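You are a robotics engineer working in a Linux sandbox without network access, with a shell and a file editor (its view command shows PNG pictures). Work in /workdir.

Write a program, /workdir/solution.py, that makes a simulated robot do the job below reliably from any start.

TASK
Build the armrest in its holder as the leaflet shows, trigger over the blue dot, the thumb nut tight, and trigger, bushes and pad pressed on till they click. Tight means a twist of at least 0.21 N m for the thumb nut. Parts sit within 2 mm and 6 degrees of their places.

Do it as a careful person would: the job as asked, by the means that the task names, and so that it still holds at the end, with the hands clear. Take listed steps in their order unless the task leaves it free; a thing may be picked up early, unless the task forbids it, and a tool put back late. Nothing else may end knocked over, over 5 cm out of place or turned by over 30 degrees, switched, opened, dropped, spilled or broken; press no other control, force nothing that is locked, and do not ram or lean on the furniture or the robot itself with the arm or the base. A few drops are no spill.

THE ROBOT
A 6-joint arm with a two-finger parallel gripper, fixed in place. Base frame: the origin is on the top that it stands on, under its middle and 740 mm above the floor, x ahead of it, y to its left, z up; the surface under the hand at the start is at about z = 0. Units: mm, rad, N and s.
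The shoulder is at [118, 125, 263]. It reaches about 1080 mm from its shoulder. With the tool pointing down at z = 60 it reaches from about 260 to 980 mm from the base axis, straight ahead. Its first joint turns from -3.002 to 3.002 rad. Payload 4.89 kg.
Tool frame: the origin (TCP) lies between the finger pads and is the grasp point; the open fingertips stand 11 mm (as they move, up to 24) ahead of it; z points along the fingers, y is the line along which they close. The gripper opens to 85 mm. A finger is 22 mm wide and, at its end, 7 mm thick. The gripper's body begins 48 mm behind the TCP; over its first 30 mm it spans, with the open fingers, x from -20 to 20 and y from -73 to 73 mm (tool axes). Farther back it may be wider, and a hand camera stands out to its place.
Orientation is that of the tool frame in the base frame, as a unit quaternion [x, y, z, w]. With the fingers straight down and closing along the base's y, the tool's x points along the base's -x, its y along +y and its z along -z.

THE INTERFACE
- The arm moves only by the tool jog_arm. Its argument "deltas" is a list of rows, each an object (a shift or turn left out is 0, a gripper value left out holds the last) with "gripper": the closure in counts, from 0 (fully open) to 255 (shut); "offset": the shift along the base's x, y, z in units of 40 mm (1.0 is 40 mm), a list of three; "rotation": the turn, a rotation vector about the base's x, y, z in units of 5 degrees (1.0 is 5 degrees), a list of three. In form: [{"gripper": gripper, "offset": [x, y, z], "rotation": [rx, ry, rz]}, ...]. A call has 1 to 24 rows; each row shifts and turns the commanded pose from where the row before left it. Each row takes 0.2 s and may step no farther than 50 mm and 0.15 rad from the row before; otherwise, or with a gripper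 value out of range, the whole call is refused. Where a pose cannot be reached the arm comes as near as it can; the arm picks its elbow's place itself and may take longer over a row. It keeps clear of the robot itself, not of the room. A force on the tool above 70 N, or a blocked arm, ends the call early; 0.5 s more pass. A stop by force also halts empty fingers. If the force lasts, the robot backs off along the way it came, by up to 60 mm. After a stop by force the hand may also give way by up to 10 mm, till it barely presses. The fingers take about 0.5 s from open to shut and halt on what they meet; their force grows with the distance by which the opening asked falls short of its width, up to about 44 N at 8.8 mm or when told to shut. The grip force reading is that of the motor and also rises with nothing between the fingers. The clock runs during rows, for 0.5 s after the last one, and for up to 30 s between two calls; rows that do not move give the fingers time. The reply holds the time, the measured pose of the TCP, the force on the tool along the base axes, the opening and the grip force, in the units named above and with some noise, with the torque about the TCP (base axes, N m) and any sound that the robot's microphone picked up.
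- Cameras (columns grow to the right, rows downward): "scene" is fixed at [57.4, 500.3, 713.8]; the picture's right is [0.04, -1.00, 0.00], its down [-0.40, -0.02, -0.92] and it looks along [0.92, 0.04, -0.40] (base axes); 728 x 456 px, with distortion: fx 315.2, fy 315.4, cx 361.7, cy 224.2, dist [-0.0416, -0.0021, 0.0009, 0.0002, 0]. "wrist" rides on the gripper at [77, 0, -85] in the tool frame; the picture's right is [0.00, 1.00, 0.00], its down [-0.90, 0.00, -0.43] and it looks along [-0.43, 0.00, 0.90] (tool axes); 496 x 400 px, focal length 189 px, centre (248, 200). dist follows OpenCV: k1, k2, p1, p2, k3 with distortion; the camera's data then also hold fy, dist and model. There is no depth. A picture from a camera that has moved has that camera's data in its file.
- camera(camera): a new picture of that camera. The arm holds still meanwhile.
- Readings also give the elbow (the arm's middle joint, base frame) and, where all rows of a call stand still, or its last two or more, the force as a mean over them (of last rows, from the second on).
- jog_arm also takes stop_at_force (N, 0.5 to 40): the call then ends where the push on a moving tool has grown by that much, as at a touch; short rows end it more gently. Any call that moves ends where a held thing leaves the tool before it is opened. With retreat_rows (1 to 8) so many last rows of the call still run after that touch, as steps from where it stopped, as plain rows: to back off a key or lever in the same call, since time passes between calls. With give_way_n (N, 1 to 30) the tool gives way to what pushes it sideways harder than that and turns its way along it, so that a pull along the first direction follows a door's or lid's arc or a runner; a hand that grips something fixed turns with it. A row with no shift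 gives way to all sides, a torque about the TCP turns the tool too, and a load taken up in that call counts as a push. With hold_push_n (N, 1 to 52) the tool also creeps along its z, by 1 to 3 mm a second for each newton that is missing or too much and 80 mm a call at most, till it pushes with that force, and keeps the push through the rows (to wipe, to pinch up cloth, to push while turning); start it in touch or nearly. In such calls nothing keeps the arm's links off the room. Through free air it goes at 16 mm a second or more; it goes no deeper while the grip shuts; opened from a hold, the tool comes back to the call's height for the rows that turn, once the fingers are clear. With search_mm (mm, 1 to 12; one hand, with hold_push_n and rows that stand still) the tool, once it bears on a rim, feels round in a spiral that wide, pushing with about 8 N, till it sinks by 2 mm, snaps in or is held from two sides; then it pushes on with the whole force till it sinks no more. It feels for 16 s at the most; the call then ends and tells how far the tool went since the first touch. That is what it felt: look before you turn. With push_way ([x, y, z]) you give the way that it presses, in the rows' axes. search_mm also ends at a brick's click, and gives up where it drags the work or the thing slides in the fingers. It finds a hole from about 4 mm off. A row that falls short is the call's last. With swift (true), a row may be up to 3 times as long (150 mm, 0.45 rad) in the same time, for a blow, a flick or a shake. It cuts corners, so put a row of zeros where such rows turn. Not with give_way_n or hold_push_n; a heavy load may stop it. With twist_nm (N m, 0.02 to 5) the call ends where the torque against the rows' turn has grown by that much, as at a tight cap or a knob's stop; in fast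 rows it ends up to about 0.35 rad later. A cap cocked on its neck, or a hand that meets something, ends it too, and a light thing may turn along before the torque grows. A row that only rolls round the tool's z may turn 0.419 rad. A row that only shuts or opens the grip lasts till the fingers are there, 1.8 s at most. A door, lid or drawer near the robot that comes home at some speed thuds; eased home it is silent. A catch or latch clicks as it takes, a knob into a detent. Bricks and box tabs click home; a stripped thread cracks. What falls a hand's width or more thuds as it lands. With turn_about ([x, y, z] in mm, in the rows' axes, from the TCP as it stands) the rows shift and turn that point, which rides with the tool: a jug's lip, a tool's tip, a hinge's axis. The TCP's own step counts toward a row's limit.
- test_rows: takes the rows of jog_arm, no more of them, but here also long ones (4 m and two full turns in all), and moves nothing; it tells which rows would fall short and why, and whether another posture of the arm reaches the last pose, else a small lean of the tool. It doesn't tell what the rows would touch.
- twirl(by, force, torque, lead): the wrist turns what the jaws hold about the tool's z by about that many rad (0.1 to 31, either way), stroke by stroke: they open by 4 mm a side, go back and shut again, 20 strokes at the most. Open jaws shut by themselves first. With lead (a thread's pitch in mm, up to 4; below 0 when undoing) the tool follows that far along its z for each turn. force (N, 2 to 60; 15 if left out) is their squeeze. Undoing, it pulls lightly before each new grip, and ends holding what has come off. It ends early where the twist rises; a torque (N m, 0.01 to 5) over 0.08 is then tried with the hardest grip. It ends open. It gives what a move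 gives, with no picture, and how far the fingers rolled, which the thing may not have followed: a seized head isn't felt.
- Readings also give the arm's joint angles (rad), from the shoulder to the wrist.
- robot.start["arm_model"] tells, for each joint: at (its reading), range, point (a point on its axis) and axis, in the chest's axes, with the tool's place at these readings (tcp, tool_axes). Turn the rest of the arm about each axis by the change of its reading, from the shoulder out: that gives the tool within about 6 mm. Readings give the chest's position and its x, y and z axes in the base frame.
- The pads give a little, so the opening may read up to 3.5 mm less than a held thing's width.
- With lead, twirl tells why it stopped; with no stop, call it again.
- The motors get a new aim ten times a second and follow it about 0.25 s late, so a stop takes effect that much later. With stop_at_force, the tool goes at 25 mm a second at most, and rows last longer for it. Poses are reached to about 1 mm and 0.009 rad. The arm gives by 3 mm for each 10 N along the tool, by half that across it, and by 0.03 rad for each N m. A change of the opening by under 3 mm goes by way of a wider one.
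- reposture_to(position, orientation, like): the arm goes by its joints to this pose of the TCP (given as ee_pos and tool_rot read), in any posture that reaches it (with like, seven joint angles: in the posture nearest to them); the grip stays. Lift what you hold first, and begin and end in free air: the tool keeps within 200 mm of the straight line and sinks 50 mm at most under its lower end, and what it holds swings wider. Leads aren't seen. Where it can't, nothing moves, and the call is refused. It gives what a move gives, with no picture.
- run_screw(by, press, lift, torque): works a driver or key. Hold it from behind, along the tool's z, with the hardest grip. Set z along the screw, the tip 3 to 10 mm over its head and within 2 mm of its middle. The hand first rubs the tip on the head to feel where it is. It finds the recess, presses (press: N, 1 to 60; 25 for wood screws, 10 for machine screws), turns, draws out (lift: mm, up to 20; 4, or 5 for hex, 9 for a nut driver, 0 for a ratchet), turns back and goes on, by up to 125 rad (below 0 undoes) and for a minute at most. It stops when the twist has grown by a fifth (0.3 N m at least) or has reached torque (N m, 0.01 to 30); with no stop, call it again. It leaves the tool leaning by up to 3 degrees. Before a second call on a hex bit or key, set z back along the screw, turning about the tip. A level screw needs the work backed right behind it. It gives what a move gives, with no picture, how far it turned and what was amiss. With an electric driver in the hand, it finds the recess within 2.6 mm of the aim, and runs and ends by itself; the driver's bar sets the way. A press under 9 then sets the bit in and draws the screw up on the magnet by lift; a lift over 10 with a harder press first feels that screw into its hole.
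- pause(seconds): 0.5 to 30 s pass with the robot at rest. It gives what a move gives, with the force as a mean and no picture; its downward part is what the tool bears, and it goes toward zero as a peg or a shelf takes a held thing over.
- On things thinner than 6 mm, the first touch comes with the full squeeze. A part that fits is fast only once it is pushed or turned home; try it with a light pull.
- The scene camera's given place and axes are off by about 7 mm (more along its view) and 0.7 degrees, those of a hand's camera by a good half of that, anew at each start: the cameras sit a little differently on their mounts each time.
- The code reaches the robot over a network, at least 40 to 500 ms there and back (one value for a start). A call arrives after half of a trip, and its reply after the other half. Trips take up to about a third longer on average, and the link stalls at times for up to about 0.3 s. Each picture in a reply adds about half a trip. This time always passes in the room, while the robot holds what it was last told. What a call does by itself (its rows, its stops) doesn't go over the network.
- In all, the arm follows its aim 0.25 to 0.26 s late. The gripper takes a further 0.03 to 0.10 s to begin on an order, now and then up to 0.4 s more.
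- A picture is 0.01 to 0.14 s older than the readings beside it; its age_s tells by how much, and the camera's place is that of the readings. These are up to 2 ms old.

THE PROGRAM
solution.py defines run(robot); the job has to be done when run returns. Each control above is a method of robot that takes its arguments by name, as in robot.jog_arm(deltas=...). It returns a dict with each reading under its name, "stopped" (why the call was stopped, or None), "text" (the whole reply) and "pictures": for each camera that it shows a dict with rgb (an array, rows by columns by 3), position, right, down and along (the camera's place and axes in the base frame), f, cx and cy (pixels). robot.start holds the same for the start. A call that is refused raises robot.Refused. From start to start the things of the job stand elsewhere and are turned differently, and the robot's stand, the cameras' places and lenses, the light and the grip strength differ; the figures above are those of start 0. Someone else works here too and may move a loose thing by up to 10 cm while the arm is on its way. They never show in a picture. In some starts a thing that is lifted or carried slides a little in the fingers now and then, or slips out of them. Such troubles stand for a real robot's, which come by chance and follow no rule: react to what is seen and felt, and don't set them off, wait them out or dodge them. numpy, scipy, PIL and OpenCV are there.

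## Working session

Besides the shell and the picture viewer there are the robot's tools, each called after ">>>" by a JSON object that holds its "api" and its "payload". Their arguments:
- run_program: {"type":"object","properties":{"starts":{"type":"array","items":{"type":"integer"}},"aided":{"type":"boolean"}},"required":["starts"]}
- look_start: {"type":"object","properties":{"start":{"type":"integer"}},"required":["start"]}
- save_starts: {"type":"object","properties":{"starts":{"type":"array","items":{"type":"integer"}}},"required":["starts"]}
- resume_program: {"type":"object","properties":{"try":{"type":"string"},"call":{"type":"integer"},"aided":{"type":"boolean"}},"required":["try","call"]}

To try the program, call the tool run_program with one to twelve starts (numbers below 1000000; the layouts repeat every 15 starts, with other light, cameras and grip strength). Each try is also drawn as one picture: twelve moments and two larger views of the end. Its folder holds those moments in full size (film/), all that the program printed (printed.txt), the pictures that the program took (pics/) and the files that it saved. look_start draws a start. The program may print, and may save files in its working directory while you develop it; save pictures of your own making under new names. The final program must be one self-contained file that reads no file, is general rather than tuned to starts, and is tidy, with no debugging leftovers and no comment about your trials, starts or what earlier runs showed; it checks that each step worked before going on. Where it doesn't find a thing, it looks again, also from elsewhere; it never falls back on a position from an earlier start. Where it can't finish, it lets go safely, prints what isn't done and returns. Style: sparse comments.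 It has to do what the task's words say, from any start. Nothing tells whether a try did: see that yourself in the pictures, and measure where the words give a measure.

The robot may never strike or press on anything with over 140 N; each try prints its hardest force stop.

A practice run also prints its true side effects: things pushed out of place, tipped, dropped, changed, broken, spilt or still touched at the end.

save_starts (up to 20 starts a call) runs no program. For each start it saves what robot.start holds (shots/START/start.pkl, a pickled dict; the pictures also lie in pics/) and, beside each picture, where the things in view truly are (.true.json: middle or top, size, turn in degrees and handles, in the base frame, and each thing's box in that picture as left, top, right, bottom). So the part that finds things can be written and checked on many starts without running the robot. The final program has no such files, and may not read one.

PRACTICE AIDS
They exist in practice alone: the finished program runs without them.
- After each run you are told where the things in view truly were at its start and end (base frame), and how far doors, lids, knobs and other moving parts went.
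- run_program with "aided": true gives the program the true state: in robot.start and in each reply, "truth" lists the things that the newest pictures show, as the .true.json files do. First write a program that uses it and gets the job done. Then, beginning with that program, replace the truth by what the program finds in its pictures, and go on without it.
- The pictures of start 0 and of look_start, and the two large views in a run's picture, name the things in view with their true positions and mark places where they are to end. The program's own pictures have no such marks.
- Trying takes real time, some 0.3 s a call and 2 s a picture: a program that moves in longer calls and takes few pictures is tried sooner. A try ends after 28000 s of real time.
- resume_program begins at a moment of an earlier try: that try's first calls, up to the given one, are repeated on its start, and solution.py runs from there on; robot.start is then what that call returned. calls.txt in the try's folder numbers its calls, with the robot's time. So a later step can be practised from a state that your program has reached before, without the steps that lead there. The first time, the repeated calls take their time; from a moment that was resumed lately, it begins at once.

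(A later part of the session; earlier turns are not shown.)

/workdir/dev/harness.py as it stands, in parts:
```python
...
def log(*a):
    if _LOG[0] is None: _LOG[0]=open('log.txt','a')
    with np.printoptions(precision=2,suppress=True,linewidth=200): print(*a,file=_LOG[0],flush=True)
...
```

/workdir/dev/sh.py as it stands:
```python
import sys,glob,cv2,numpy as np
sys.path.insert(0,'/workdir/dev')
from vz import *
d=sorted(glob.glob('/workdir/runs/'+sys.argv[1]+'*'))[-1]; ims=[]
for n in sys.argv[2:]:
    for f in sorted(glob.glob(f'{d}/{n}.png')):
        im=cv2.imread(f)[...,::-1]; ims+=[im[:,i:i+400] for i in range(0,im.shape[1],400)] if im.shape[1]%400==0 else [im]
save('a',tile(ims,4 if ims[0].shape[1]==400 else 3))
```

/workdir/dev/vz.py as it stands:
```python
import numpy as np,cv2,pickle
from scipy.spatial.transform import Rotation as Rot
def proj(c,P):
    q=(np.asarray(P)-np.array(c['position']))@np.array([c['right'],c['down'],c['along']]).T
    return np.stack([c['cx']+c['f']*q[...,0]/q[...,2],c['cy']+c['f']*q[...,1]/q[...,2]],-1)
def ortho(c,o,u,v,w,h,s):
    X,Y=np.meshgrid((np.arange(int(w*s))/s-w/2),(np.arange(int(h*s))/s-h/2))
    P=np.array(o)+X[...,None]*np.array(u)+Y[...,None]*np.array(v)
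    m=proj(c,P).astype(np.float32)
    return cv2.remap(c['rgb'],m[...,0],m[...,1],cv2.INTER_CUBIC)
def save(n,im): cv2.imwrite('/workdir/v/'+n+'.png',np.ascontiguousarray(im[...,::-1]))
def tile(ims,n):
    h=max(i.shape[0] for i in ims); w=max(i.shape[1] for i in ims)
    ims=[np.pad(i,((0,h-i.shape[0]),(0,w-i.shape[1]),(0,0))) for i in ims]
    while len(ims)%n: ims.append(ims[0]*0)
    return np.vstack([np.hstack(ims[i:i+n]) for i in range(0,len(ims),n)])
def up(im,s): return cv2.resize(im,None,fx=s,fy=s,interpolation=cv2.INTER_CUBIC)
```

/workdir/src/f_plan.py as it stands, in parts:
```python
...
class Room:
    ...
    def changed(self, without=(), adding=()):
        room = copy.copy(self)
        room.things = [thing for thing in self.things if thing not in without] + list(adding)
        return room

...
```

View /workdir/v/a.png

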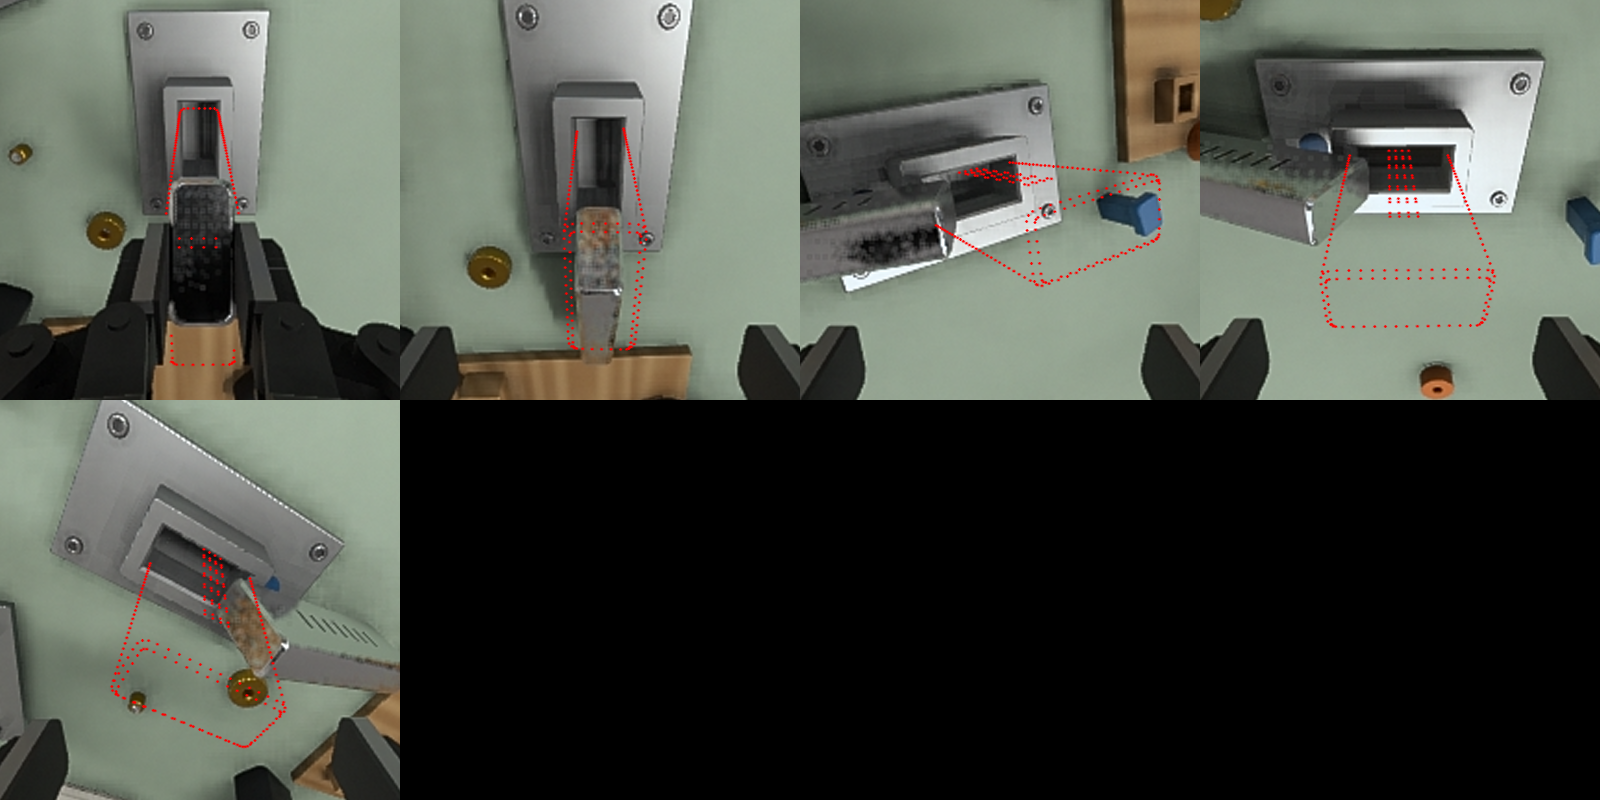

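```bash
cd /workdir && cat > dev/lg.sh <<'EOF'
#!/bin/bash
f=$(ls -d /workdir/runs/$1* | tail -1)/log.txt
grep -v -e 'camera wrist' -e '< look_around' -e '< let_go' -e '> let_go' -e '< take None' -e '< put_down None' $f | sed -e 's/| *joints allow[^|]*//; s/joints allow[^|]*//; s/STOP stopped in row \([0-9]*\): the force on the tool changed[^|]*/STOPF\1/; s/, /,/g; s/stop_at_force/saf/; s/mean force:/mF/; s/^ *//; s/-\?0\.0\([],]\)/0\1/g; s/\([0-9]\)\.0\([],]\)/\1\2/g; s/ cpu0$//; s/ | *$//; s/ gf0\.[0-9]//; s/ | mF \[[^]]*\]//; s/up\[0,0\]+//g; s/  */ /g; s/^\(#[0-9]*\) /\1 /' | cut -c1-${2:-200}
EOF
dev/lg.sh 023_start38 190 | grep -v -e '^#' -e plan_aside -e '< height' | sed -n 20,150p;  dev/lg.sh 023_start38 300 | grep -e STOP | grep -v STOPF | head
```

```text
<ball plunger [587.39,-154.73,-0.3] yaw30.9>
<ball plunger [362.95,-258.96,-0.3] yaw35.9>
<washer [494.52,-63.26,23.8] yaw49.2>
< survey [4] cpu42
< find_dot None True <holder [529.75,120.61,0] yaw45.0>
==== checkpoint column after call 42 cpu 43
> try_step seat(column,0)
> clear_site 
< clear_site None cpu2
> study <column [841.88,361.07,12] yaw-130.4>
< recognise True <column [841.93,360.63,12] yaw-130.2> support 0.65 cpu1
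< study [2] cpu1
< plan_build Plan(c0.2 w21 pt[0,0,105] tcp[0,0,113.9] lean0/0 open39.0/39.0 goal[529.75,120.61,8] yaw45.0) 
> take <column [841.93,360.63,12] yaw-130.2> Plan(c0.2 w21 pt[0,0,105] tcp[0,0,113.9] lean0/0 open39.0/39.0 goal[529.75,120.61,8] yaw45.0) [2]
> insert seat(column,0)
< check_load View held [0.52,0.02,114.33] up[-0.1,0]- yaw-180.0 nominal [0,0,113.9] up[0,0]- yaw180.0 support 0.54
< follow None <holder [529.75,120.61,0] yaw45.0>
> feel_in seat(column,0) -0.00
< feel_in True 
< insert None 
> sits <column [530.31,121.47,9.3] up[-0.2,-1.1]+ yaw45.1> seat(column,0)
< follow None <holder [529.75,120.61,0] yaw45.0>
< sits True <column [529.67,120.69,8.52] up[0.2,0]+ yaw44.5> [0.67,[0.09,0.09,0.52],0.58]
< try_step True cpu4
==== checkpoint sleeve after call 73 cpu 47
> try_step seat(sleeve,0)
> clear_site 
< clear_site None cpu2
> study <sleeve [859.66,237.84,12] yaw34.7>
< recognise True <sleeve [859.6,237.71,12] yaw34.7> support 0.75 cpu1
< study [2] cpu1
< plan_build Plan(c1.0 w44 pt[25,0,80] tcp[25,0,91.7] lean0/0 open62.0/62.0 goal[529.75,120.6,57] yaw45.0) 
> take <sleeve [859.6,237.71,12] yaw34.7> Plan(c1.0 w44 pt[25,0,80] tcp[25,0,91.7] lean0/0 open62.0/62.0 goal[529.75,120.6,57] yaw45.0) [2]
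> insert seat(sleeve,0)
< check_load View held [25.07,0,92.26] up[-0.1,0]- yaw179.9 nominal [25,0,91.74] up[0,0]- yaw180.0 support 0.85
< follow None <holder [529.75,120.61,0] yaw45.0>
> feel_in seat(sleeve,0) -0.00
< feel_in True 
< insert None 
> sits <sleeve [530.51,120.25,57.14] up[0.3,0.2]+ yaw45.3> seat(sleeve,0)
< follow None <holder [529.75,120.61,0] yaw45.0>
< sits True <sleeve [530.3,120.03,56.9] up[-0.1,0.4]+ yaw45.2> [0.84,[0.4,-0.08,-0.21],0.5]
< try_step True cpu4
==== checkpoint trigger after call 102 cpu 50
> try_step seat(trigger,80.0)
> study <trigger [276.2,-32.16,-0.3] yaw30.7>
< recognise True <trigger [276.75,-32.11,-0.3] yaw31.0> support 0.77 cpu1
< study [2] cpu1
< plan_build None 
> set_aside <trigger [276.75,-32.11,-0.3] yaw31.0> [2]
> take <trigger [276.75,-32.11,-0.3] yaw31.0> Plan(c2.8 w24 pt[0,0,39] tcp[10.1,0,56.5] lean30/30 open42.0/42.0 goal[482.83,376.16,0.2] yaw40.0) [2]
> put_down [482.83,376.16,0.2] yaw40.0
< check_load View held [-19.07,0,54.15] up[28.7,0]- yaw-180.0 nominal [-19.5,0,54.03] up[28.6,0]- yaw180.0 support 0.74
< set_aside None cpu1
< try_step False cpu2
> try_step seat(trigger,80.0)
> study <trigger [484.96,373.65,0.26] up[0.1,0.2]+ yaw40.0>
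< recognise True <trigger [484.59,373.8,-0.3] yaw38.2> support 0.73 cpu1
< study [2] cpu1
< plan_build Plan(c0.2 w24 pt[0,0,39] tcp[0,0,59.3] lean0/0 open42.0/42.0 goal[586.54,177.25,109.54] up[-0.1,0.4]+ yaw45.2) 
> take <trigger [484.59,373.8,-0.3] yaw38.2> Plan(c0.2 w24 pt[0,0,39] tcp[0,0,59.3] lean0/0 open42.0/42.0 goal[586.54,177.25,109.54] up[-0.1,0.4]+ yaw45.2) [2]
> insert seat(trigger,80.0)
< check_load View held [0.25,0.01,58.53] up[-0.8,0]- yaw-180.0 nominal [0,0,59.25] up[0,0]- yaw180.0 support 0.55
< follow None <sleeve [530.26,119.75,56.89] up[-0.1,0.5]+ yaw45.3>
> feel_in seat(trigger,80.0) -0.00
< feel_in True 
< insert None 
> press_home seat(trigger,80.0) 0
< press_home None 
> sits <trigger [586.03,178.35,110.04] up[0.9,1.2]+ yaw45.6> seat(trigger,80.0)
< follow None <sleeve [529.11,120.17,57.02] up[0.1,0.2]+ yaw45.4>
< sits True <trigger [585.25,177.03,110.01] up[0.3,0.6]+ yaw46.4> [0.67,[0.05,-0.18,0.25],1.11]
< try_step True cpu2
==== checkpoint ball plunger after call 155 cpu 54
> try_step seat(ball plunger,-28.0)
> study <ball plunger [587.39,-154.73,-0.3] yaw30.9>
< recognise True <ball plunger [586.98,-154.66,-0.3] yaw23.2> support 0.66 cpu1
< study [2] cpu1
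< plan_build Plan(c3.8 w12 pt[0,0,8] tcp[7.5,0,28.6] lean0/0 open30.0/30.0 goal[509.54,100.5,140.42] up[0.1,0.2]+ yaw30.4) cpu1
> take <ball plunger [586.98,-154.66,-0.3] yaw23.2> Plan(c3.8 w12 pt[0,0,8] tcp[7.5,0,28.6] lean0/0 open30.0/30.0 goal[509.54,100.5,140.42] up[0.1,0.2]+ yaw30.4) [2]
> insert seat(ball plunger,-28.0)
< check_load View held [7.75,0,28.86] up[0.1,0]- yaw180.0 nominal [7.5,0,28.6] up[0,0]- yaw180.0 support 0.58
< follow None <sleeve [529.31,120.79,56.97] up[0.3,0]+ yaw45.4>
> feel_in seat(ball plunger,-28.0) 5.00
< feel_in True 
< insert None 
> sits <ball plunger [510.79,102.37,139.67] up[0.9,-0.6]+ yaw29.1> seat(ball plunger,-28.0)
< follow None <sleeve [529.96,121.11,56.92] up[0.2,-0.1]+ yaw44.9>
< sits True <ball plunger [509.98,100.96,135.36] yaw44.6> [0.69,[-0.4,-0.27,0.11],0.17]
< try_step True cpu3
==== checkpoint ball plunger after call 186 cpu 57
> try_step seat(ball plunger,28.0)
> study <ball plunger [362.95,-258.96,-0.3] yaw35.9>
< recognise True <ball plunger [363.53,-258.51,-0.3] yaw41.1> support 0.67 cpu1
< study [2] cpu1
< plan_build Plan(c1.6 w12 pt[0,0,8] tcp[0,0,28.6] lean0/0 open30.0/30.0 goal[550.03,140.76,140.19] up[0.2,-0.1]+ yaw14.9) 
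> take <ball plunger [363.53,-258.51,-0.3] yaw41.1> Plan(c1.6 w12 pt[0,0,8] tcp[0,0,28.6] lean0/0 open30.0/30.0 goal[550.03,140.76,140.19] up[0.2,-0.1]+ yaw14.9) [2]
> insert seat(ball plunger,28.0)
< check_load View held [0.6,0,29.28] up[-0.1,0]- yaw180.0 nominal [0,0,28.6] up[0,0]- yaw180.0 support 0.52
< follow None <sleeve [529.73,120.88,56.95] up[0.4,0]+ yaw44.8>
> feel_in seat(ball plunger,28.0) 5.00
< feel_in True 
< insert None 
> sits <ball plunger [551.13,140.29,140.28] up[0.6,0]+ yaw14.5> seat(ball plunger,28.0)
< follow None <sleeve [529.9,120.7,56.9] up[0.1,0.1]+ yaw44.8>
< sits True <ball plunger [550.61,140.83,135.11] up[-0.1,0.1]+ yaw45.0> [0.69,[0.66,0.24,-0.01],0.19]
< try_step True cpu2
==== checkpoint glide ring after call 215 cpu 59
> try_step seat(glide ring,0)
> study <glide ring [322.58,-153,24.38] up[-0.5,0.6]+ yaw53.6>
< recognise True <glide ring [322.41,-152.94,23.8] yaw53.4> support 0.68 cpu1
< study [2] cpu1
< plan_build Plan(c1.2 w36 pt[0,0,2] tcp[0,0,21.3] lean0/0 open54.0/54.0 goal[530.07,120.88,147.9] up[0.1,0.1]+ yaw-0.2) 
> take <glide ring [322.41,-152.94,23.8] yaw53.4> Plan(c1.2 w36 pt[0,0,2] tcp[0,0,21.3] lean0/0 open54.0/54.0 goal[530.07,120.88,147.9] up[0.1,0.1]+ yaw-0.2) [2]
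> insert seat(glide ring,0)
< check_load View held [0.49,-0.01,20.7] up[0.1,0]- yaw-180.0 nominal [0,0,21.27] up[0,0]- yaw180.0 support 0.53
< follow None <sleeve [529.97,120.78,56.85] up[0.2,-0.1]+ yaw44.8>
> feel_in seat(glide ring,0) 4.00
< feel_in True 
< insert None 
> sits <glide ring [531.48,120.71,147.47] up[0.2,0]+ yaw-0.3> seat(glide ring,0)
< follow None <sleeve [529.78,121.19,56.75] up[0.3,-0.1]+ yaw44.9>
< sits True <glide ring [530.72,121.39,144.55] up[-0.6,0.9]+ yaw44.7> [0.66,[0.47,0.46,0.8],1.32]
< try_step True cpu2
==== checkpoint swivel plate after call 244 cpu 61
> try_step seat(swivel plate,0)
> clear_site 
< clear_site None cpu2
> study <swivel plate [649.28,19.41,-0.2] yaw119.2>
< recognise True <swivel plate [649.24,19.59,-0.2] yaw119.3> support 0.78 cpu1
< study [2] cpu1
#64 2r d=[0,0,0] g255 {'hold_push_n': 8,'search_mm': 3,'push_way': [0,0,-1]} -> t160.9 p[530.6,118.3,123] F[0.3,0.8,-1.2] w20.8 gf44.7 STOP stopped in row 2: it sank and bears again,or is held from two sides; | the tool went since the first touch: [-0.5,-2.4,0.6]
#146 2r d=[0,0,0] g255 {'hold_push_n': 12,'search_mm': 3,'push_way': [0,0,-1]} -> t291.9 p[587,178.7,168.3] F[1.1,-0.4,1.5] w23.9 gf44.3 STOP stopped in row 2: it sank and bears again,or is held from two sides; | the tool went since the first touch: [1.2,2,-32.7] | heard: snap
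#335 2r d=[0,0,0] g255 {'hold_push_n': 8,'search_mm': 3,'push_way': [0,0,-1]} -> t693.1 p[532.2,124.9,179.8] F[-1.6,-2,0.7] w24.0 gf44.6 STOP stopped in row 2: it sank and bears again,or is held from two sides; | the tool went since the first touch: [-1.9,4.8,0.4]
#367 1r d=[0,0,0] g255 -> t744.0 p[484.3,374.9,26.2] F[-0.4,-0.5,2.4] w0.2 gf35.7 STOP stopped in row 1: the force on the tool passed its limit at 70 N (the | stops so far: 1,the hardest at 70 N
#421 13r d=[54.8,-273.3,156.4] g255 -> t825.2 p[523.6,263.5,222] F[0.4,-0.4,1] w0.0 gf34.7 STOP stopped in row 11: the held thing left the tool; the commanded pose is | heard: thud | stops so far: 1,the hardest at 70 N
```

```bash
cd /workdir && dev/lg.sh 023_start38 200 | awk '/^#6[0-5] /||/^#14[0-8] /'; dev/lg.sh 023_start38 180 | awk '/checkpoint washer/{f=1} f' | grep -v plan_aside | head -130
```

```text
#60 2r d=[0.5,-0.2,-7.3] g255 -> t146.8 p[530.1,120.5,159] F[-0.2,-0.2,-2.3] w20.8 gf44.5 
#61 1r d=[0.1,-0.1,-0.2] g255 -> t147.7 p[530.6,119.7,158.7] F[-0.8,0.3,-2.6] w20.8 gf44.6 
#62 1r d=[-0.1,0.2,-0.1] g255 -> t148.6 p[530.4,119.6,158.1] F[-0.3,0.4,-1.8] w20.8 gf45.2 
#63 10r d=[0,0,-37.1] g255 {'saf': 4} -> t150.0 p[530.9,120.3,151.8] F[-0.1,-0.5,-1.3] w20.8 gf44.6 STOPF4| 
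#64 2r d=[0,0,0] g255 {'hold_push_n': 8,'search_mm': 3,'push_way': [0,0,-1]} -> t160.9 p[530.6,118.3,123] F[0.3,0.8,-1.2] w20.8 gf44.7 STOP stopped in row 2: it sank and bears again,or is held from tw
#65 3r d=[0,0,1.4] g255 -> t162.2 p[530.5,118.8,123.8] F[0.3,-0.2,-2.1] w20.8 gf44.8 
#140 11r d=[101.3,-195.9,131.6] g255 -> t283.3 p[588,178.5,215.6] F[0.2,-0.1,-0.2] w23.9 gf44.7 
#142 2r d=[-1.7,-2,-9.4] g255 -> t284.7 p[585.9,176.3,206.3] F[-0.1,-1.5,-0.3] w23.9 gf44.6 
#143 1r d=[0.2,0.1,0] g255 -> t285.5 p[586,176.3,206.4] F[-0.3,-0.5,-0.4] w23.9 gf44.7 
#144 1r d=[0.1,0.1,-0.1] g255 -> t286.4 p[586,176.3,206.3] F[1.6,-0.2,0.7] w23.9 gf45.1 
#145 10r d=[0,0,-39.6] g255 {'saf': 4} -> t287.6 p[585.1,176.2,201.8] F[-0.1,1.1,1.9] w23.9 gf44.7 STOPF3| 
#146 2r d=[0,0,0] g255 {'hold_push_n': 12,'search_mm': 3,'push_way': [0,0,-1]} -> t291.9 p[587,178.7,168.3] F[1.1,-0.4,1.5] w23.9 gf44.3 STOP stopped in row 2: it sank and bears again,or is held from 
#147 3r d=[0,0,1.4] g255 -> t293.2 p[586.9,178.6,168.7] F[-0.3,-0.8,-1.2] w23.9 gf44.8 
#148 1r d=[0,0,0] g129 -> t294.3 p[587.1,178.3,168.8] F[-0.5,0,-0.5] w41.7 
==== checkpoint washer after call 273 cpu 65
> try_step seat(washer,0)
> study <washer [495.37,-61.62,23.8] yaw47.9>
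#274 11r d=[-69.2,-198.7,-153.6] g0 -> t500.5 p[478,-33.7,64.7] F[0.2,0,0.4] w85.2 
#276 20r d=[47.1,-45.3,-1.2] g0 -> t505.4 p[524.7,-77.8,62.4] F[0,-0.8,-0.2] w85.2 
< recognise True <washer [494.87,-61.86,24.39] up[-2,0.1]+ yaw39.4> support 0.76 cpu1
< study [2] cpu1
< plan_build Plan(c0.9 w24 pt[0,0,1.25] tcp[0,0,22] lean2/0 open42.0/42.0 goal[530.35,120.94,157.66] up[0.2,-0.2]+ yaw-0.0) 
> take <washer [494.87,-61.86,24.39] up[-2,0.1]+ yaw39.4> Plan(c0.9 w24 pt[0,0,1.25] tcp[0,0,22] lean2/0 open42.0/42.0 goal[530.35,120.94,157.66] up[0.2,-0.2]+ yaw-0.0) [2]
#278 2r d=[-31.5,15.5,19.1] g0 -> t507.5 p[493.9,-61.6,82.1] F[0.5,-0.4,0] w85.2 
#279 1r d=[0,0,0] g129 -> t508.6 p[494,-61.8,81.9] F[0.8,-1,0.3] w42.3 
#281 2r d=[-0.6,-0.5,-5.4] g129 -> t509.9 p[493.3,-62.5,77.1] F[-0.5,-0.2,0.7] w42.3 
#282 6r d=[1.1,0.2,-28.6] g129 {'saf': 6} -> t511.8 p[494.9,-62.9,47.9] F[-0.5,0.6,0.9] w42.3 
#283 2r d=[-0.4,0.5,-1.4] g129 -> t512.9 p[494.8,-62.4,46.1] F[-0.8,0.5,-0.5] w42.3 
#284 1r d=[-0.2,0,0.2] g129 -> t513.8 p[494.8,-62.4,46.1] F[0.2,-0.7,-0.3] w42.3 
#285 1r d=[-0.1,0,0.1] g129 -> t514.6 p[494.8,-62.4,46.1] F[0.7,0.2,-0.1] w42.3 
#286 1r d=[0,0,0] g255 -> t515.7 p[494,-62.5,46.1] F[-0.8,0.3,0] w24.0 gf44.7 
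#287 2r d=[0,0,0] g255 -> t516.8 p[494,-62.5,46.1] F[0.4,1.2,-0.8] w24.0 gf44.9 
#288 4r d=[0,0,25] g255 {'saf': 20} -> t518.4 p[493.8,-62.4,71] F[-0.1,0.5,-0.2] w24.0 gf44.8 
> insert seat(washer,0)
#289 10r d=[37.2,182.8,131.4] g255 -> t521.3 p[533.3,120.4,202.9] F[1.1,0.1,-0.7] w24.0 gf44.8 
< check_load View held [0.25,0.01,19.66] up[-0.4,0]- yaw-180.0 nominal [0,0,22] up[0,0]- yaw180.0 support 0.53
< follow None <sleeve [529.85,121.04,56.75] up[0.5,-0.2]+ yaw44.8>
#291 2r d=[-2,-0.3,-10.4] g255 -> t522.7 p[529.6,119.9,192.5] F[-0.2,-0.1,0.5] w24.0 gf44.4 
#292 1r d=[0.8,0.1,0] g255 -> t523.6 p[530.7,120.5,192.4] F[0.2,-0.3,-0.1] w24.0 gf44.4 
#293 1r d=[0.2,-0.2,0] g255 -> t524.4 p[530.7,120.5,192.5] F[-0.6,0.9,0.4] w24.0 gf44.5 
> feel_in seat(washer,0) 3.00
< height 17.96 
#294 4r d=[0,0,-15] g255 {'saf': 4} -> t526.2 p[530,119.9,178.9] F[0.1,0.1,0.1] w24.0 gf44.8 STOPF4| 
< height 4.36 
< height 4.36 
#295 2r d=[0,0,0] g255 {'hold_push_n': 8,'search_mm': 3,'push_way': [0,0,-1]} -> t543.3 p[532.6,118.8,179.1] F[-2.8,-0.3,8.1] w24.0 gf44.7 | the tool went since the first touch: [2
< height 4.56 
#296 3r d=[0,0,2.6] g255 -> t544.5 p[532.9,118.1,179.3] F[-0.8,1.1,3] w24.0 gf44.7 
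#297 3r d=[0,0,1] g255 -> t545.8 p[532.9,118.1,179.4] F[-1.3,0.1,-0.2] w24.0 gf44.3 
< height 4.86 
#298 1r d=[0,0,-1.9] g255 {'saf': 4} -> t547.0 p[532.8,118.4,179.4] F[-0.3,0.2,1.3] w24.0 gf44.1 STOPF1| 
< height 4.86 
< height 4.86 
#299 2r d=[0,0,0] g255 {'hold_push_n': 8,'search_mm': 3,'push_way': [0,0,-1]} -> t564.0 p[530.7,122.3,178.9] F[-0.7,-2.6,7.3] w24.0 gf45.0 | the tool went since the first touch: [-
< height 4.36 
#300 3r d=[0,0,2.6] g255 -> t565.3 p[531.2,122.5,179.2] F[-0.5,-1.3,2.9] w24.0 gf44.8 
#301 3r d=[0,-0.3,1.1] g255 -> t566.6 p[531.1,122.4,179.3] F[-0.5,-0.8,0.9] w24.0 gf44.5 
< height 4.76 
#302 1r d=[0,0,-1.8] g255 {'saf': 4} -> t567.8 p[530.2,121.4,179.1] F[0.1,-0.2,0.1] w24.0 gf44.7 STOPF1| 
< height 4.56 
< height 4.56 
#303 2r d=[0,0,0] g255 {'hold_push_n': 14,'search_mm': 3,'push_way': [0,0,-1]} -> t584.8 p[529.4,123,179] F[-0.2,-2.1,10.2] w24.0 gf44.5 | the tool went since the first touch: [-1.
< height 4.46 
#304 3r d=[-0.2,-0.2,2.6] g255 -> t586.1 p[529.1,123.4,179.4] F[0,-2.3,3.3] w24.0 gf44.9 
#305 3r d=[0,-0.3,1] g255 -> t587.4 p[529,123.6,179.4] F[0,-2.2,3.7] w24.0 gf44.7 
#306 3r d=[0,0,1.1] g255 -> t588.6 p[528.4,123.9,179.5] F[-0.2,-0.7,-0.5] w24.0 gf45.0 
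< height 4.96 
#307 1r d=[0,0,-2] g255 {'saf': 4} -> t589.5 p[528.5,123.7,179.3] F[0.5,-1.7,2.6] w24.0 gf44.7 
< height 4.76 
< height 4.76 
< feel_in False 
#308 3r d=[0,-0.3,0.9] g255 -> t590.8 p[528.3,123.6,179.4] F[0.1,-1.5,0.3] w24.0 gf45.1 
< height 4.86 
#309 3r d=[0,0,21.1] g255 -> t592.0 p[528.1,123.2,199.9] F[-0.1,-0.6,0.5] w24.0 gf44.9 
< check_load View held [0.23,0.02,19.24] up[-0.5,0]- yaw-180.0 nominal [0,0,22] up[0,0]- yaw180.0 support 0.55
< follow None <sleeve [529.54,120.63,56.8] up[0.5,-0.2]+ yaw44.8>
#311 2r d=[2.9,-3.4,-7.7] g255 -> t593.4 p[532.2,120.2,192.2] F[0.2,-0.9,0.4] w24.0 gf45.1 
#312 1r d=[-0.6,-0.2,0] g255 -> t594.3 p[531.1,119.8,192.5] F[0.8,0.8,0.1] w24.0 gf44.4 
#313 1r d=[0,0,-0.1] g255 -> t595.2 p[531.1,119.8,192.4] F[0,-0.5,-1] w24.0 gf44.7 
> feel_in seat(washer,0) 3.00
< height 18.24 
#314 4r d=[0,0,-15.2] g255 {'saf': 4} -> t596.9 p[531.2,120.2,179] F[-0.8,-0.1,0.6] w24.0 gf44.8 STOPF4| 
< height 4.84 
< height 4.84 
#315 2r d=[0,0,0] g255 {'hold_push_n': 8,'search_mm': 3,'push_way': [0,0,-1]} -> t613.9 p[532.9,119,179.1] F[-2,0.4,7.9] w24.0 gf45.3 | the tool went since the first touch: [1.7,-1
< height 4.94 
#316 3r d=[0,0,2.6] g255 -> t615.2 p[533.2,119.2,179.3] F[-1.3,0.9,2.5] w24.0 gf45.1 
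#317 3r d=[0,0,1] g255 -> t616.5 p[533,119.2,179.5] F[-1.6,-0.9,0.9] w24.0 gf45.0 
< height 5.34 
#318 1r d=[0,0,-2.3] g255 {'saf': 4} -> t617.7 p[532.8,119.3,179.4] F[-0.2,0.2,1.2] w24.0 gf45.0 STOPF1| 
< height 5.24 
< height 5.24 
#319 2r d=[0,0,0] g255 {'hold_push_n': 8,'search_mm': 3,'push_way': [0,0,-1]} -> t634.7 p[530.9,119.1,178.9] F[-0.8,2,7.7] w24.0 gf44.6 | the tool went since the first touch: [-2.4
< height 4.74 
#320 3r d=[-0.3,0,2.6] g255 -> t636.0 p[529.9,119,179] F[-0.2,0.7,-0.9] w24.0 gf45.1 
< height 4.84 
#321 1r d=[0,0,-1.8] g255 {'saf': 4} -> t637.1 p[531.1,118.3,179] F[1.1,0.3,1] w24.0 gf44.8 STOPF1| 
< height 4.84 
< height 4.84 
#322 2r d=[0,0,0] g255 {'hold_push_n': 14,'search_mm': 3,'push_way': [0,0,-1]} -> t654.4 p[531.8,120.6,179.2] F[-3.6,-1.2,7.9] w24.0 gf45.2 | the tool went since the first touch: [
< height 5.04 
#323 3r d=[0,0,2.6] g255 -> t655.7 p[531.3,120.4,179.2] F[-1.6,-0.8,1.8] w24.0 gf45.5 
#324 3r d=[0,0,1] g255 -> t657.0 p[531.7,120.6,179.4] F[-1.2,-0.8,0.5] w24.0 gf44.1 
< height 5.24 
#325 1r d=[0,0,-2.2] g255 {'saf': 4} -> t658.0 p[531.5,120.3,179.3] F[-0.4,0.1,0.6] w24.0 gf44.5 STOPF1| 
< height 5.14 
< height 5.14 
< feel_in False 
< height 5.14 
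#326 3r d=[0,0,20.9] g255 -> t659.3 p[531,120.9,200.3] F[0.4,0.2,0.6] w24.0 gf45.3 
< check_load View held [0.21,0.02,19.48] up[-0.7,0]- yaw-180.0 nominal [0,0,22] up[0,0]- yaw180.0 support 0.56
< follow None <sleeve [529.68,120.29,56.87] up[0.6,-0.1]+ yaw44.8>
#328 2r d=[0.3,-1.3,-7.8] g255 -> t660.7 p[532.1,119.2,192] F[0.6,0.1,-0.3] w24.0 gf44.3 
#329 1r d=[-0.4,0.2,0.2] g255 -> t661.6 p[532.1,119.3,191.9] F[-1.4,-0.6,0.7] w24.0 gf44.6 
#330 1r d=[-0.3,0.1,0.2] g255 -> t662.4 p[531.8,120.1,192.8] F[-0.2,0.3,0.3] w24.0 gf44.9 
> feel_in seat(washer,0) 3.00
< height 18.32 
#331 4r d=[0,0,-15.3] g255 {'saf': 4} -> t664.2 p[531.8,119.2,179.2] F[-0.8,1.2,1.3] w24.0 gf44.8 STOPF4| 
< height 4.72 
< height 4.72 
#332 2r d=[0,0,0] g255 {'hold_push_n': 8,'search_mm': 3,'push_way': [0,0,-1]} -> t681.5 p[534.6,119.8,179.3] F[-3.4,0.7,8.1] w24.0 gf45.2 | the tool went since the first touch: [2.
< height 4.82 
#333 3r d=[-0.2,0,2.6] g255 -> t682.8 p[534.4,119.8,179.4] F[-0.2,1,2.3] w24.0 gf44.8 
< height 4.92 
#334 1r d=[0,0,-1.9] g255 {'saf': 4} -> t683.9 p[534.3,119.8,179.5] F[-1.3,0.1,1] w24.0 gf44.5 STOPF1| 
< height 5.02 
< height 5.02 
#335 2r d=[0,0,0] g255 {'hold_push_n': 8,'search_mm': 3,'push_way': [0,0,-1]} -> t693.1 p[532.2,124.9,179.8] F[-1.6,-2,0.7] w24.0 gf44.6 STOP stopped in row 2: it sank and bears ag
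< height 5.32 
#336 3r d=[-0.4,0,2.6] g255 -> t694.3 p[531.6,125.1,181.6] F[-1.1,-2.1,-0.5] w24.0 gf44.4 
#337 3r d=[0,-0.2,0] g255 -> t695.6 p[531.6,125.2,181.7] F[-1.8,-1.1,0.2] w24.0 gf44.8 
#338 3r d=[0,-0.2,0] g255 -> t696.9 p[531.5,125,181.7] F[-0.1,-0.6,-0.2] w24.0 gf45.0 
< height 7.22 
#339 2r d=[0,0,-4.2] g255 {'saf': 4} -> t698.2 p[530.8,124.2,179.5] F[-0.1,-1,-0.1] w24.0 gf45.2 STOPF2| 
< height 5.02 
< height 5.02 
#340 2r d=[0,0,0] g255 {'hold_push_n': 14,'search_mm': 3,'push_way': [0,0,-1]} -> t705.7 p[525.6,118.6,179.3] F[3.5,2,8.7] w24.0 gf45.0 | the tool went since the first touch: [-6,-
< height 4.82 
#341 3r d=[0,-0.3,2.6] g255 -> t706.9 p[524.9,119.3,179.4] F[4.5,1.9,4.4] w24.0 gf45.3 
#342 3r d=[0.5,0.3,1.2] g255 -> t708.2 p[524.5,119,179.8] F[4.3,4,0.6] w24.0 gf44.4 
#343 3r d=[0.7,0.5,0] g255 -> t709.5 p[524.7,119.2,179.8] F[2.7,3,0.2] w24.0 gf44.8 
< height 5.32 
#344 1r d=[0,0,-2.3] g255 {'saf': 4} -> t710.6 p[525,119.3,179.5] F[1.9,1.1,0.5] w24.0 gf44.8 STOPF1| 
< height 5.02 
```

```bash
cd /workdir && dev/lg.sh 023_start38 200 | awk '/^#345 /{f=1} f' | grep -v plan_aside | head -130 | grep -v '< height'; python3 dev/sh.py 023_start38 'o29*' 'o3[5-9]*' 'o4[0-2]*'
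```

```text
#345 3r d=[0.3,0,0] g255 -> t711.9 p[525.1,119,179.7] F[3.4,3.2,0.6] w24.0 gf45.2 
#346 3r d=[0.4,0.4,0] g255 -> t713.1 p[525.4,119.3,179.5] F[1.9,1.8,2.4] w24.0 gf45.2 
#347 3r d=[0,0,21] g255 -> t714.4 p[523.8,119.1,200.2] F[-1,0.2,1] w24.0 gf44.5 
! insert SETBACK the washer does not go into its place
! try_step SETBACK the washer does not go into its place
> recover 
> put_down [482.83,376.16,0.3] yaw0.0
#348 15r d=[-40.7,256.5,-158.3] g255 -> t718.2 p[484.8,376,41.7] F[0.2,0.2,-0.8] w24.0 gf44.2 
< check_load View held [0.21,0.03,20.02] up[-0.8,0]- yaw-180.0 nominal [0,0,22] up[0,0]- yaw180.0 support 0.45
#350 2r d=[-1.7,-0.4,-9.2] g255 -> t719.6 p[483.7,375.3,32.7] F[-0.4,0.2,0.9] w24.0 gf44.9 
#351 5r d=[0,0,-15] g255 {'saf': 4} -> t721.3 p[483.2,375.8,24.4] F[0.4,-1.3,1.1] w24.0 gf44.9 STOPF5| 
#352 1r d=[0,0,0] g129 -> t722.4 p[482.1,375.7,24.1] F[0.2,-0.4,0.7] w42.1 
#353 3r d=[-0.4,0.1,35] g129 -> t723.6 p[482.2,375.5,59.9] F[0.5,0,0.6] w42.1 
< recover None 
> try_step seat(washer,0)
> study <washer [482.86,376.28,4.24] up[0.3,0.1]+ yaw0.2>
#354 1r d=[0,0,0] g0 -> t724.7 p[482.3,375.5,59.8] F[-0.2,-0.2,0.5] w85.1 
#355 2r d=[34.8,0.3,-15.9] g0 -> t726.0 p[516.6,375.2,43.7] F[-0.2,-0.5,0.7] w85.1 
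#357 20r d=[-62.7,17.5,0.3] g0 -> t730.9 p[454.7,394,43.4] F[0.1,0,-0.8] w85.1 
< recognise True <washer [483.26,375.28,-0.2] yaw59.5> support 0.69
< study [2] cpu1
< plan_build Plan(c2.3 w24 pt[0,0,1.25] tcp[0,0,24.3] lean0/1 open42.0/42.0 goal[530.78,120.16,157.86] up[0.6,-0.1]+ yaw-0.2) 
> take <washer [483.26,375.28,-0.2] yaw59.5> Plan(c2.3 w24 pt[0,0,1.25] tcp[0,0,24.3] lean0/1 open42.0/42.0 goal[530.78,120.16,157.86] up[0.6,-0.1]+ yaw-0.2) [2]
#359 16r d=[28.9,-19.2,15.8] g0 -> t735.7 p[483.1,373.4,60.2] F[-0.2,0.8,0.2] w85.1 
#360 1r d=[0,0,0] g129 -> t737.0 p[483.1,373.7,60.6] F[-0.3,-0.3,0.8] w42.3 
#362 2r d=[0.4,1.1,-6.3] g129 -> t738.3 p[483.4,375,53.6] F[-0.2,1,0.4] w42.3 
#363 6r d=[0.1,-0.2,-27.3] g129 {'saf': 6} -> t740.2 p[483.3,375.5,26.3] F[0.2,-0.3,-0.3] w42.3 
#364 2r d=[0.2,-0.7,-2] g129 -> t741.2 p[483.9,374.3,24] F[-0.4,-1.3,0.6] w42.3 
#365 1r d=[-0.2,0.2,0.1] g129 -> t742.1 p[483,375.1,24.1] F[-0.6,-0.7,-0.3] w42.3 
#366 1r d=[0.2,-0.1,0.1] g129 -> t743.0 p[483,374.7,24.1] F[-0.3,-0.3,-0.7] w42.3 
#367 1r d=[0,0,0] g255 -> t744.0 p[484.3,374.9,26.2] F[-0.4,-0.5,2.4] w0.2 gf35.7 STOP stopped in row 1: the force on the tool passed its limit at 70 N (the | stops so far: 1,the hardest at 70 N
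#368 2r d=[0,0,0] g255 -> t745.1 p[484.4,374.9,26.2] F[0.2,-0.7,1] w0.2 gf36.1 | stops so far: 1,the hardest at 70 N
#369 1r d=[0,0,0] g129 -> t746.2 p[484.7,374.9,25.6] F[0.2,0.4,-0.5] w42.3 | stops so far: 1,the hardest at 70 N
#370 3r d=[-1.2,-0.1,33.7] g129 -> t747.4 p[483.5,375.5,58.2] F[0.4,0.3,-0.1] w42.3 | stops so far: 1,the hardest at 70 N
! take SETBACK the fingers missed the washer
! try_step SETBACK the fingers missed the washer
> recover 
< recover None 
> try_step seat(washer,0)
> study <washer [483.17,375.3,-0.19] yaw30.7>
#371 1r d=[0,0,0] g0 -> t748.5 p[483.5,375.5,58.5] F[-0.8,-0.5,0.5] w85.3 | stops so far: 1,the hardest at 70 N
#372 2r d=[29.3,16.2,-19] g0 -> t749.8 p[512.7,390.6,41.2] F[-0.5,-0.5,0.2] w85.3 | stops so far: 1,the hardest at 70 N
#374 20r d=[-63.1,-15.8,-1.7] g0 -> t754.8 p[448.7,376.1,38.8] F[0.7,0,0] w85.3 | stops so far: 1,the hardest at 70 N
< recognise True <washer [474.33,393.45,-0.2] yaw66.5> support 0.69
< study [2] cpu1
< plan_build Plan(c2.3 w24 pt[0,0,1.25] tcp[0,0,24.3] lean0/1 open42.0/42.0 goal[530.78,120.16,157.86] up[0.6,-0.1]+ yaw-0.2) 
> take <washer [474.33,393.45,-0.2] yaw66.5> Plan(c2.3 w24 pt[0,0,1.25] tcp[0,0,24.3] lean0/1 open42.0/42.0 goal[530.78,120.16,157.86] up[0.6,-0.1]+ yaw-0.2) [2]
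#376 19r d=[26,16.9,20.4] g0 -> t760.2 p[475.9,392.9,59.5] F[-0.6,-0.2,0.2] w85.3 | stops so far: 1,the hardest at 70 N
#377 1r d=[0,0,0] g129 -> t761.5 p[475.7,392.4,59.4] F[-0.6,-0.5,0.5] w42.1 | stops so far: 1,the hardest at 70 N
#379 2r d=[-1.1,0.6,-5.1] g129 -> t762.9 p[473.8,393.5,54.2] F[0.3,-0.6,-0.5] w42.1 | stops so far: 1,the hardest at 70 N
#380 6r d=[0.8,-0.5,-27.9] g129 {'saf': 6} -> t764.8 p[473.9,391.7,25.7] F[0.5,-0.1,0.4] w42.1 | stops so far: 1,the hardest at 70 N
#381 2r d=[0.7,1.3,-1.4] g129 -> t765.8 p[475.5,394.4,24.2] F[0.4,0,-0.1] w42.1 | stops so far: 1,the hardest at 70 N
#382 1r d=[-0.5,-0.7,0] g129 -> t766.7 p[474.7,393.5,24.3] F[-0.7,0.1,-0.2] w42.1 | stops so far: 1,the hardest at 70 N
#383 1r d=[0,-0.2,0] g129 -> t767.6 p[475.2,392.6,25.1] F[0.5,-0.4,0] w42.1 | stops so far: 1,the hardest at 70 N
#384 1r d=[0,0,0] g255 -> t768.8 p[475.4,392.7,26.4] F[-0.8,0.6,3.2] w0.0 gf34.6 | stops so far: 1,the hardest at 70 N
#385 2r d=[0,0,0] g255 -> t769.9 p[475.4,392.7,26.4] F[-0.9,0.4,3.5] w0.0 gf34.9 | stops so far: 1,the hardest at 70 N
#386 1r d=[0,0,0] g129 -> t771.0 p[475.2,392.6,24.4] F[0.3,-0.9,-0.4] w42.2 | stops so far: 1,the hardest at 70 N
#387 3r d=[-0.6,0.4,34.9] g129 -> t772.2 p[473.7,394,58.4] F[-0.2,0.4,-0.5] w42.2 | stops so far: 1,the hardest at 70 N
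! take SETBACK the fingers missed the washer
! try_step SETBACK the fingers missed the washer
> recover 
< recover None 
> try_step seat(washer,0)
> study <washer [474.24,393.48,-0.16] yaw35.3>
#388 1r d=[0,0,0] g0 -> t773.3 p[473.8,393.9,58.3] F[-0.4,0.5,0.7] w85.0 | stops so far: 1,the hardest at 70 N
#389 2r d=[30.1,16,-18.7] g0 -> t774.8 p[503.2,409.4,40.3] F[-0.2,-0.1,-0.4] w85.0 | stops so far: 1,the hardest at 70 N
#391 20r d=[-62.5,-16.4,-0.7] g0 -> t779.7 p[441.5,392.7,39.7] F[0.2,0,0] w85.0 | stops so far: 1,the hardest at 70 N
< recognise True <washer [475.04,393.69,-0.2] yaw26.2> support 0.71
< study [2] cpu1
< plan_build Plan(c2.3 w24 pt[0,0,1.25] tcp[0,0,24.3] lean0/1 open42.0/42.0 goal[530.78,120.16,157.86] up[0.6,-0.1]+ yaw-0.2) 
> take <washer [475.04,393.69,-0.2] yaw26.2> Plan(c2.3 w24 pt[0,0,1.25] tcp[0,0,24.3] lean0/1 open42.0/42.0 goal[530.78,120.16,157.86] up[0.6,-0.1]+ yaw-0.2) [2]
#393 21r d=[33.9,0.5,19.5] g0 -> t785.4 p[475.8,392.4,59.2] F[0.4,0.2,-0.1] w85.0 | stops so far: 1,the hardest at 70 N
#394 1r d=[0,0,0] g129 -> t786.7 p[475.8,392.4,59.2] F[-0.1,-0.3,-0.2] w41.9 | stops so far: 1,the hardest at 70 N
#396 2r d=[-0.5,0.8,-4.9] g129 -> t788.1 p[475.5,393.4,55] F[-0.6,0.4,1] w41.9 | stops so far: 1,the hardest at 70 N
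#397 6r d=[-0.2,-0.2,-28.7] g129 {'saf': 6} -> t789.9 p[474.4,393.7,25.5] F[0.1,0.1,-0.5] w41.9 | stops so far: 1,the hardest at 70 N
#398 2r d=[0.9,-0.5,-1.2] g129 -> t791.0 p[476,393.3,24.8] F[-0.2,0.2,0.6] w41.9 | stops so far: 1,the hardest at 70 N
#399 1r d=[-0.4,0,-0.3] g129 -> t791.9 p[476,393.3,23.7] F[0.7,-0.1,-0.1] w41.9 | stops so far: 1,the hardest at 70 N
#400 1r d=[-0.3,0,0.2] g129 -> t792.7 p[475,393,24.7] F[-0.1,0.8,0.3] w41.9 | stops so far: 1,the hardest at 70 N
#401 1r d=[0,0,0] g255 -> t794.3 p[475.1,393.1,26.3] F[-1.1,-1,4.6] w0.1 gf34.4 | stops so far: 1,the hardest at 70 N
#402 2r d=[0,0,0] g255 -> t795.4 p[475.1,393.1,26.3] F[-0.3,-0.1,4.5] w0.1 gf34.8 | stops so far: 1,the hardest at 70 N
#403 1r d=[0,0,0] g129 -> t796.9 p[475.1,393,26.3] F[0,0.2,0.1] w42.0 | stops so far: 1,the hardest at 70 N
#404 3r d=[0.2,0.2,33] g129 -> t798.2 p[475.1,392,57.3] F[0,-0.3,-0.9] w42.0 | stops so far: 1,the hardest at 70 N
! take SETBACK the fingers missed the washer
! try_step SETBACK the fingers missed the washer
> recover 
< recover None 
> try_step seat(washer,0)
> study <washer [474.94,393.7,-0.18] yaw25.4>
#405 1r d=[0,0,0] g0 -> t799.4 p[475.2,391.9,57.2] F[1,0.6,0.3] w84.9 | stops so far: 1,the hardest at 70 N
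#406 2r d=[29.4,18.3,-17.7] g0 -> t800.7 p[503.1,410.2,39.8] F[-0.1,-0.5,0.3] w84.9 | stops so far: 1,the hardest at 70 N
#408 20r d=[-61.7,-17,-0.3] g0 -> t805.7 p[443,393.6,40.9] F[-0.9,-0.8,-0.4] w84.9 | stops so far: 1,the hardest at 70 N
< recognise True <washer [475.26,393.46,-0.2] yaw52.2> support 0.69
< study [2] cpu1
< plan_build Plan(c2.3 w24 pt[0,0,1.25] tcp[0,0,24.3] lean0/1 open42.0/42.0 goal[530.78,120.16,157.86] up[0.6,-0.1]+ yaw-0.2) 
> take <washer [475.26,393.46,-0.2] yaw52.2> Plan(c2.3 w24 pt[0,0,1.25] tcp[0,0,24.3] lean0/1 open42.0/42.0 goal[530.78,120.16,157.86] up[0.6,-0.1]+ yaw-0.2) [2]
#410 19r d=[32.6,-0.6,18.3] g0 -> t810.9 p[476.6,394.2,57.9] F[0.1,0.1,-0.1] w84.9 | stops so far: 1,the hardest at 70 N
#411 1r d=[0,0,0] g129 -> t812.0 p[476.4,394.3,57.9] F[1,0.7,-0.4] w42.1 | stops so far: 1,the hardest at 70 N
#413 2r d=[-0.9,-1.3,-3.6] g129 -> t813.3 p[474.9,392.6,55] F[0.5,0.2,-0.3] w42.1 | stops so far: 1,the hardest at 70 N
#414 6r d=[0.6,0.4,-28.7] g129 {'saf': 6} -> t815.2 p[475.7,393.9,26.3] F[-0.7,0.3,-0.4] w42.1 | stops so far: 1,the hardest at 70 N
#415 2r d=[-0.2,-0.9,-2] g129 -> t816.3 p[474.9,392.6,24.1] F[0.3,-0.6,-0.3] w42.1 | stops so far: 1,the hardest at 70 N
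#416 1r d=[0.3,0.2,0.1] g129 -> t817.1 p[475,392.6,24.1] F[-0.7,-0.3,0.1] w42.1 | stops so far: 1,the hardest at 70 N
#417 1r d=[0.2,0.1,0.1] g129 -> t818.0 p[475,392.6,24.1] F[0.8,-0.2,-1] w42.1 | stops so far: 1,the hardest at 70 N
#418 1r d=[0,0,0] g255 -> t819.6 p[475.1,392.6,24.4] F[0.4,-0.6,-0.3] w23.9 gf45.4 | stops so far: 1,the hardest at 70 N
#419 2r d=[0,0,0] g255 -> t820.6 p[475.1,392.6,24.4] F[0.2,1.1,0.3] w23.9 gf44.6 | stops so far: 1,the hardest at 70 N
#420 4r d=[0,0,25] g255 {'saf': 20} -> t822.3 p[475.9,392.9,48.7] F[-0.1,0,0.7] w23.9 gf44.4 | stops so far: 1,the hardest at 70 N
> insert seat(washer,0)
#421 13r d=[54.8,-273.3,156.4] g255 -> t825.2 p[523.6,263.5,222] F[0.4,-0.4,1] w0.0 gf34.7 STOP stopped in row 11: the held thing left the tool; the commanded pose is | heard: thud | stops so far: 1,t
> lose <washer [523.64,264.25,197.75] up[0.6,-0.1]+ yaw18.8> [523.7,264.2,199]
< lose None 
! insert SETBACK the washer slipped out of the fingers
! try_step SETBACK the washer slipped out of the fingers
> recover 
< recover None 
> try_step seat(washer,0)
> seek washer
#422 1r d=[0,0,0] g0 -> t826.6 p[524.1,264.3,221.5] F[-0.2,-0.1,-0.2] w85.1 | stops so far: 1,the hardest at 70 N
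#423 3r d=[-21,-0.5,-80.1] g0 -> t828.1 p[502.8,263.7,142.2] F[0.4,-0.1,-0.2] w85.1 | stops so far: 1,the hardest at 70 N
#425 12r d=[87.5,-14.3,-16.4] g0 -> t831.5 p[590,249.3,125.3] F[-0.8,-0.2,0.3] w85.1 | stops so far: 1,the hardest at 70 N
#427 8r d=[-66,97.2,-8.8] g0 -> t834.0 p[523.2,346.6,117.7] F[-0.3,-0.1,0.3] w85.1 | stops so far: 1,the hardest at 70 N
#429 6r d=[62.1,-106.2,-71.1] g0 -> t837.7 p[588.5,239.5,44.6] F[-0.3,0.5,0] w85.1 | stops so far: 1,the hardest at 70 N
#431 24r d=[-21.5,20.4,198] g0 -> t843.8 p[564.2,261.3,243] F[-0.4,-0.4,-0.1] w85.1 | stops so far: 1,the hardest at 70 N
#432 21r d=[-11,21,-203.1] g0 -> t848.6 p[554.9,283.6,41.1] F[-0.2,0.2,-0.1] w85.1 | stops so far: 1,the hardest at 70 N
< recognise True <washer [584.64,264.84,-0.2] yaw40.0> support 0.71 cpu1
< seek <washer [584.64,264.84,-0.2] yaw40.0> cpu3
> study <washer [584.64,264.84,-0.2] yaw40.0>
#434 1r d=[0.7,-2.3,-1.6] g0 -> t850.5 p[554.5,281,39.6] F[0.3,0,0] w85.1 | stops so far: 1,the hardest at 70 N
#436 24r d=[12.9,-24.5,203] g0 -> t856.5 p[567.4,255.9,241.9] F[0.6,-0.1,0.1] w85.1 | stops so far: 1,the hardest at 70 N
#437 21r d=[17.6,-15.8,-196] g0 -> t861.5 p[584.6,240.5,43] F[-0.1,-0.4,-0.5] w85.1 | stops so far: 1,the hardest at 70 N
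< recognise True <washer [584.9,264.7,-0.2] yaw44.5> support 0.71
```

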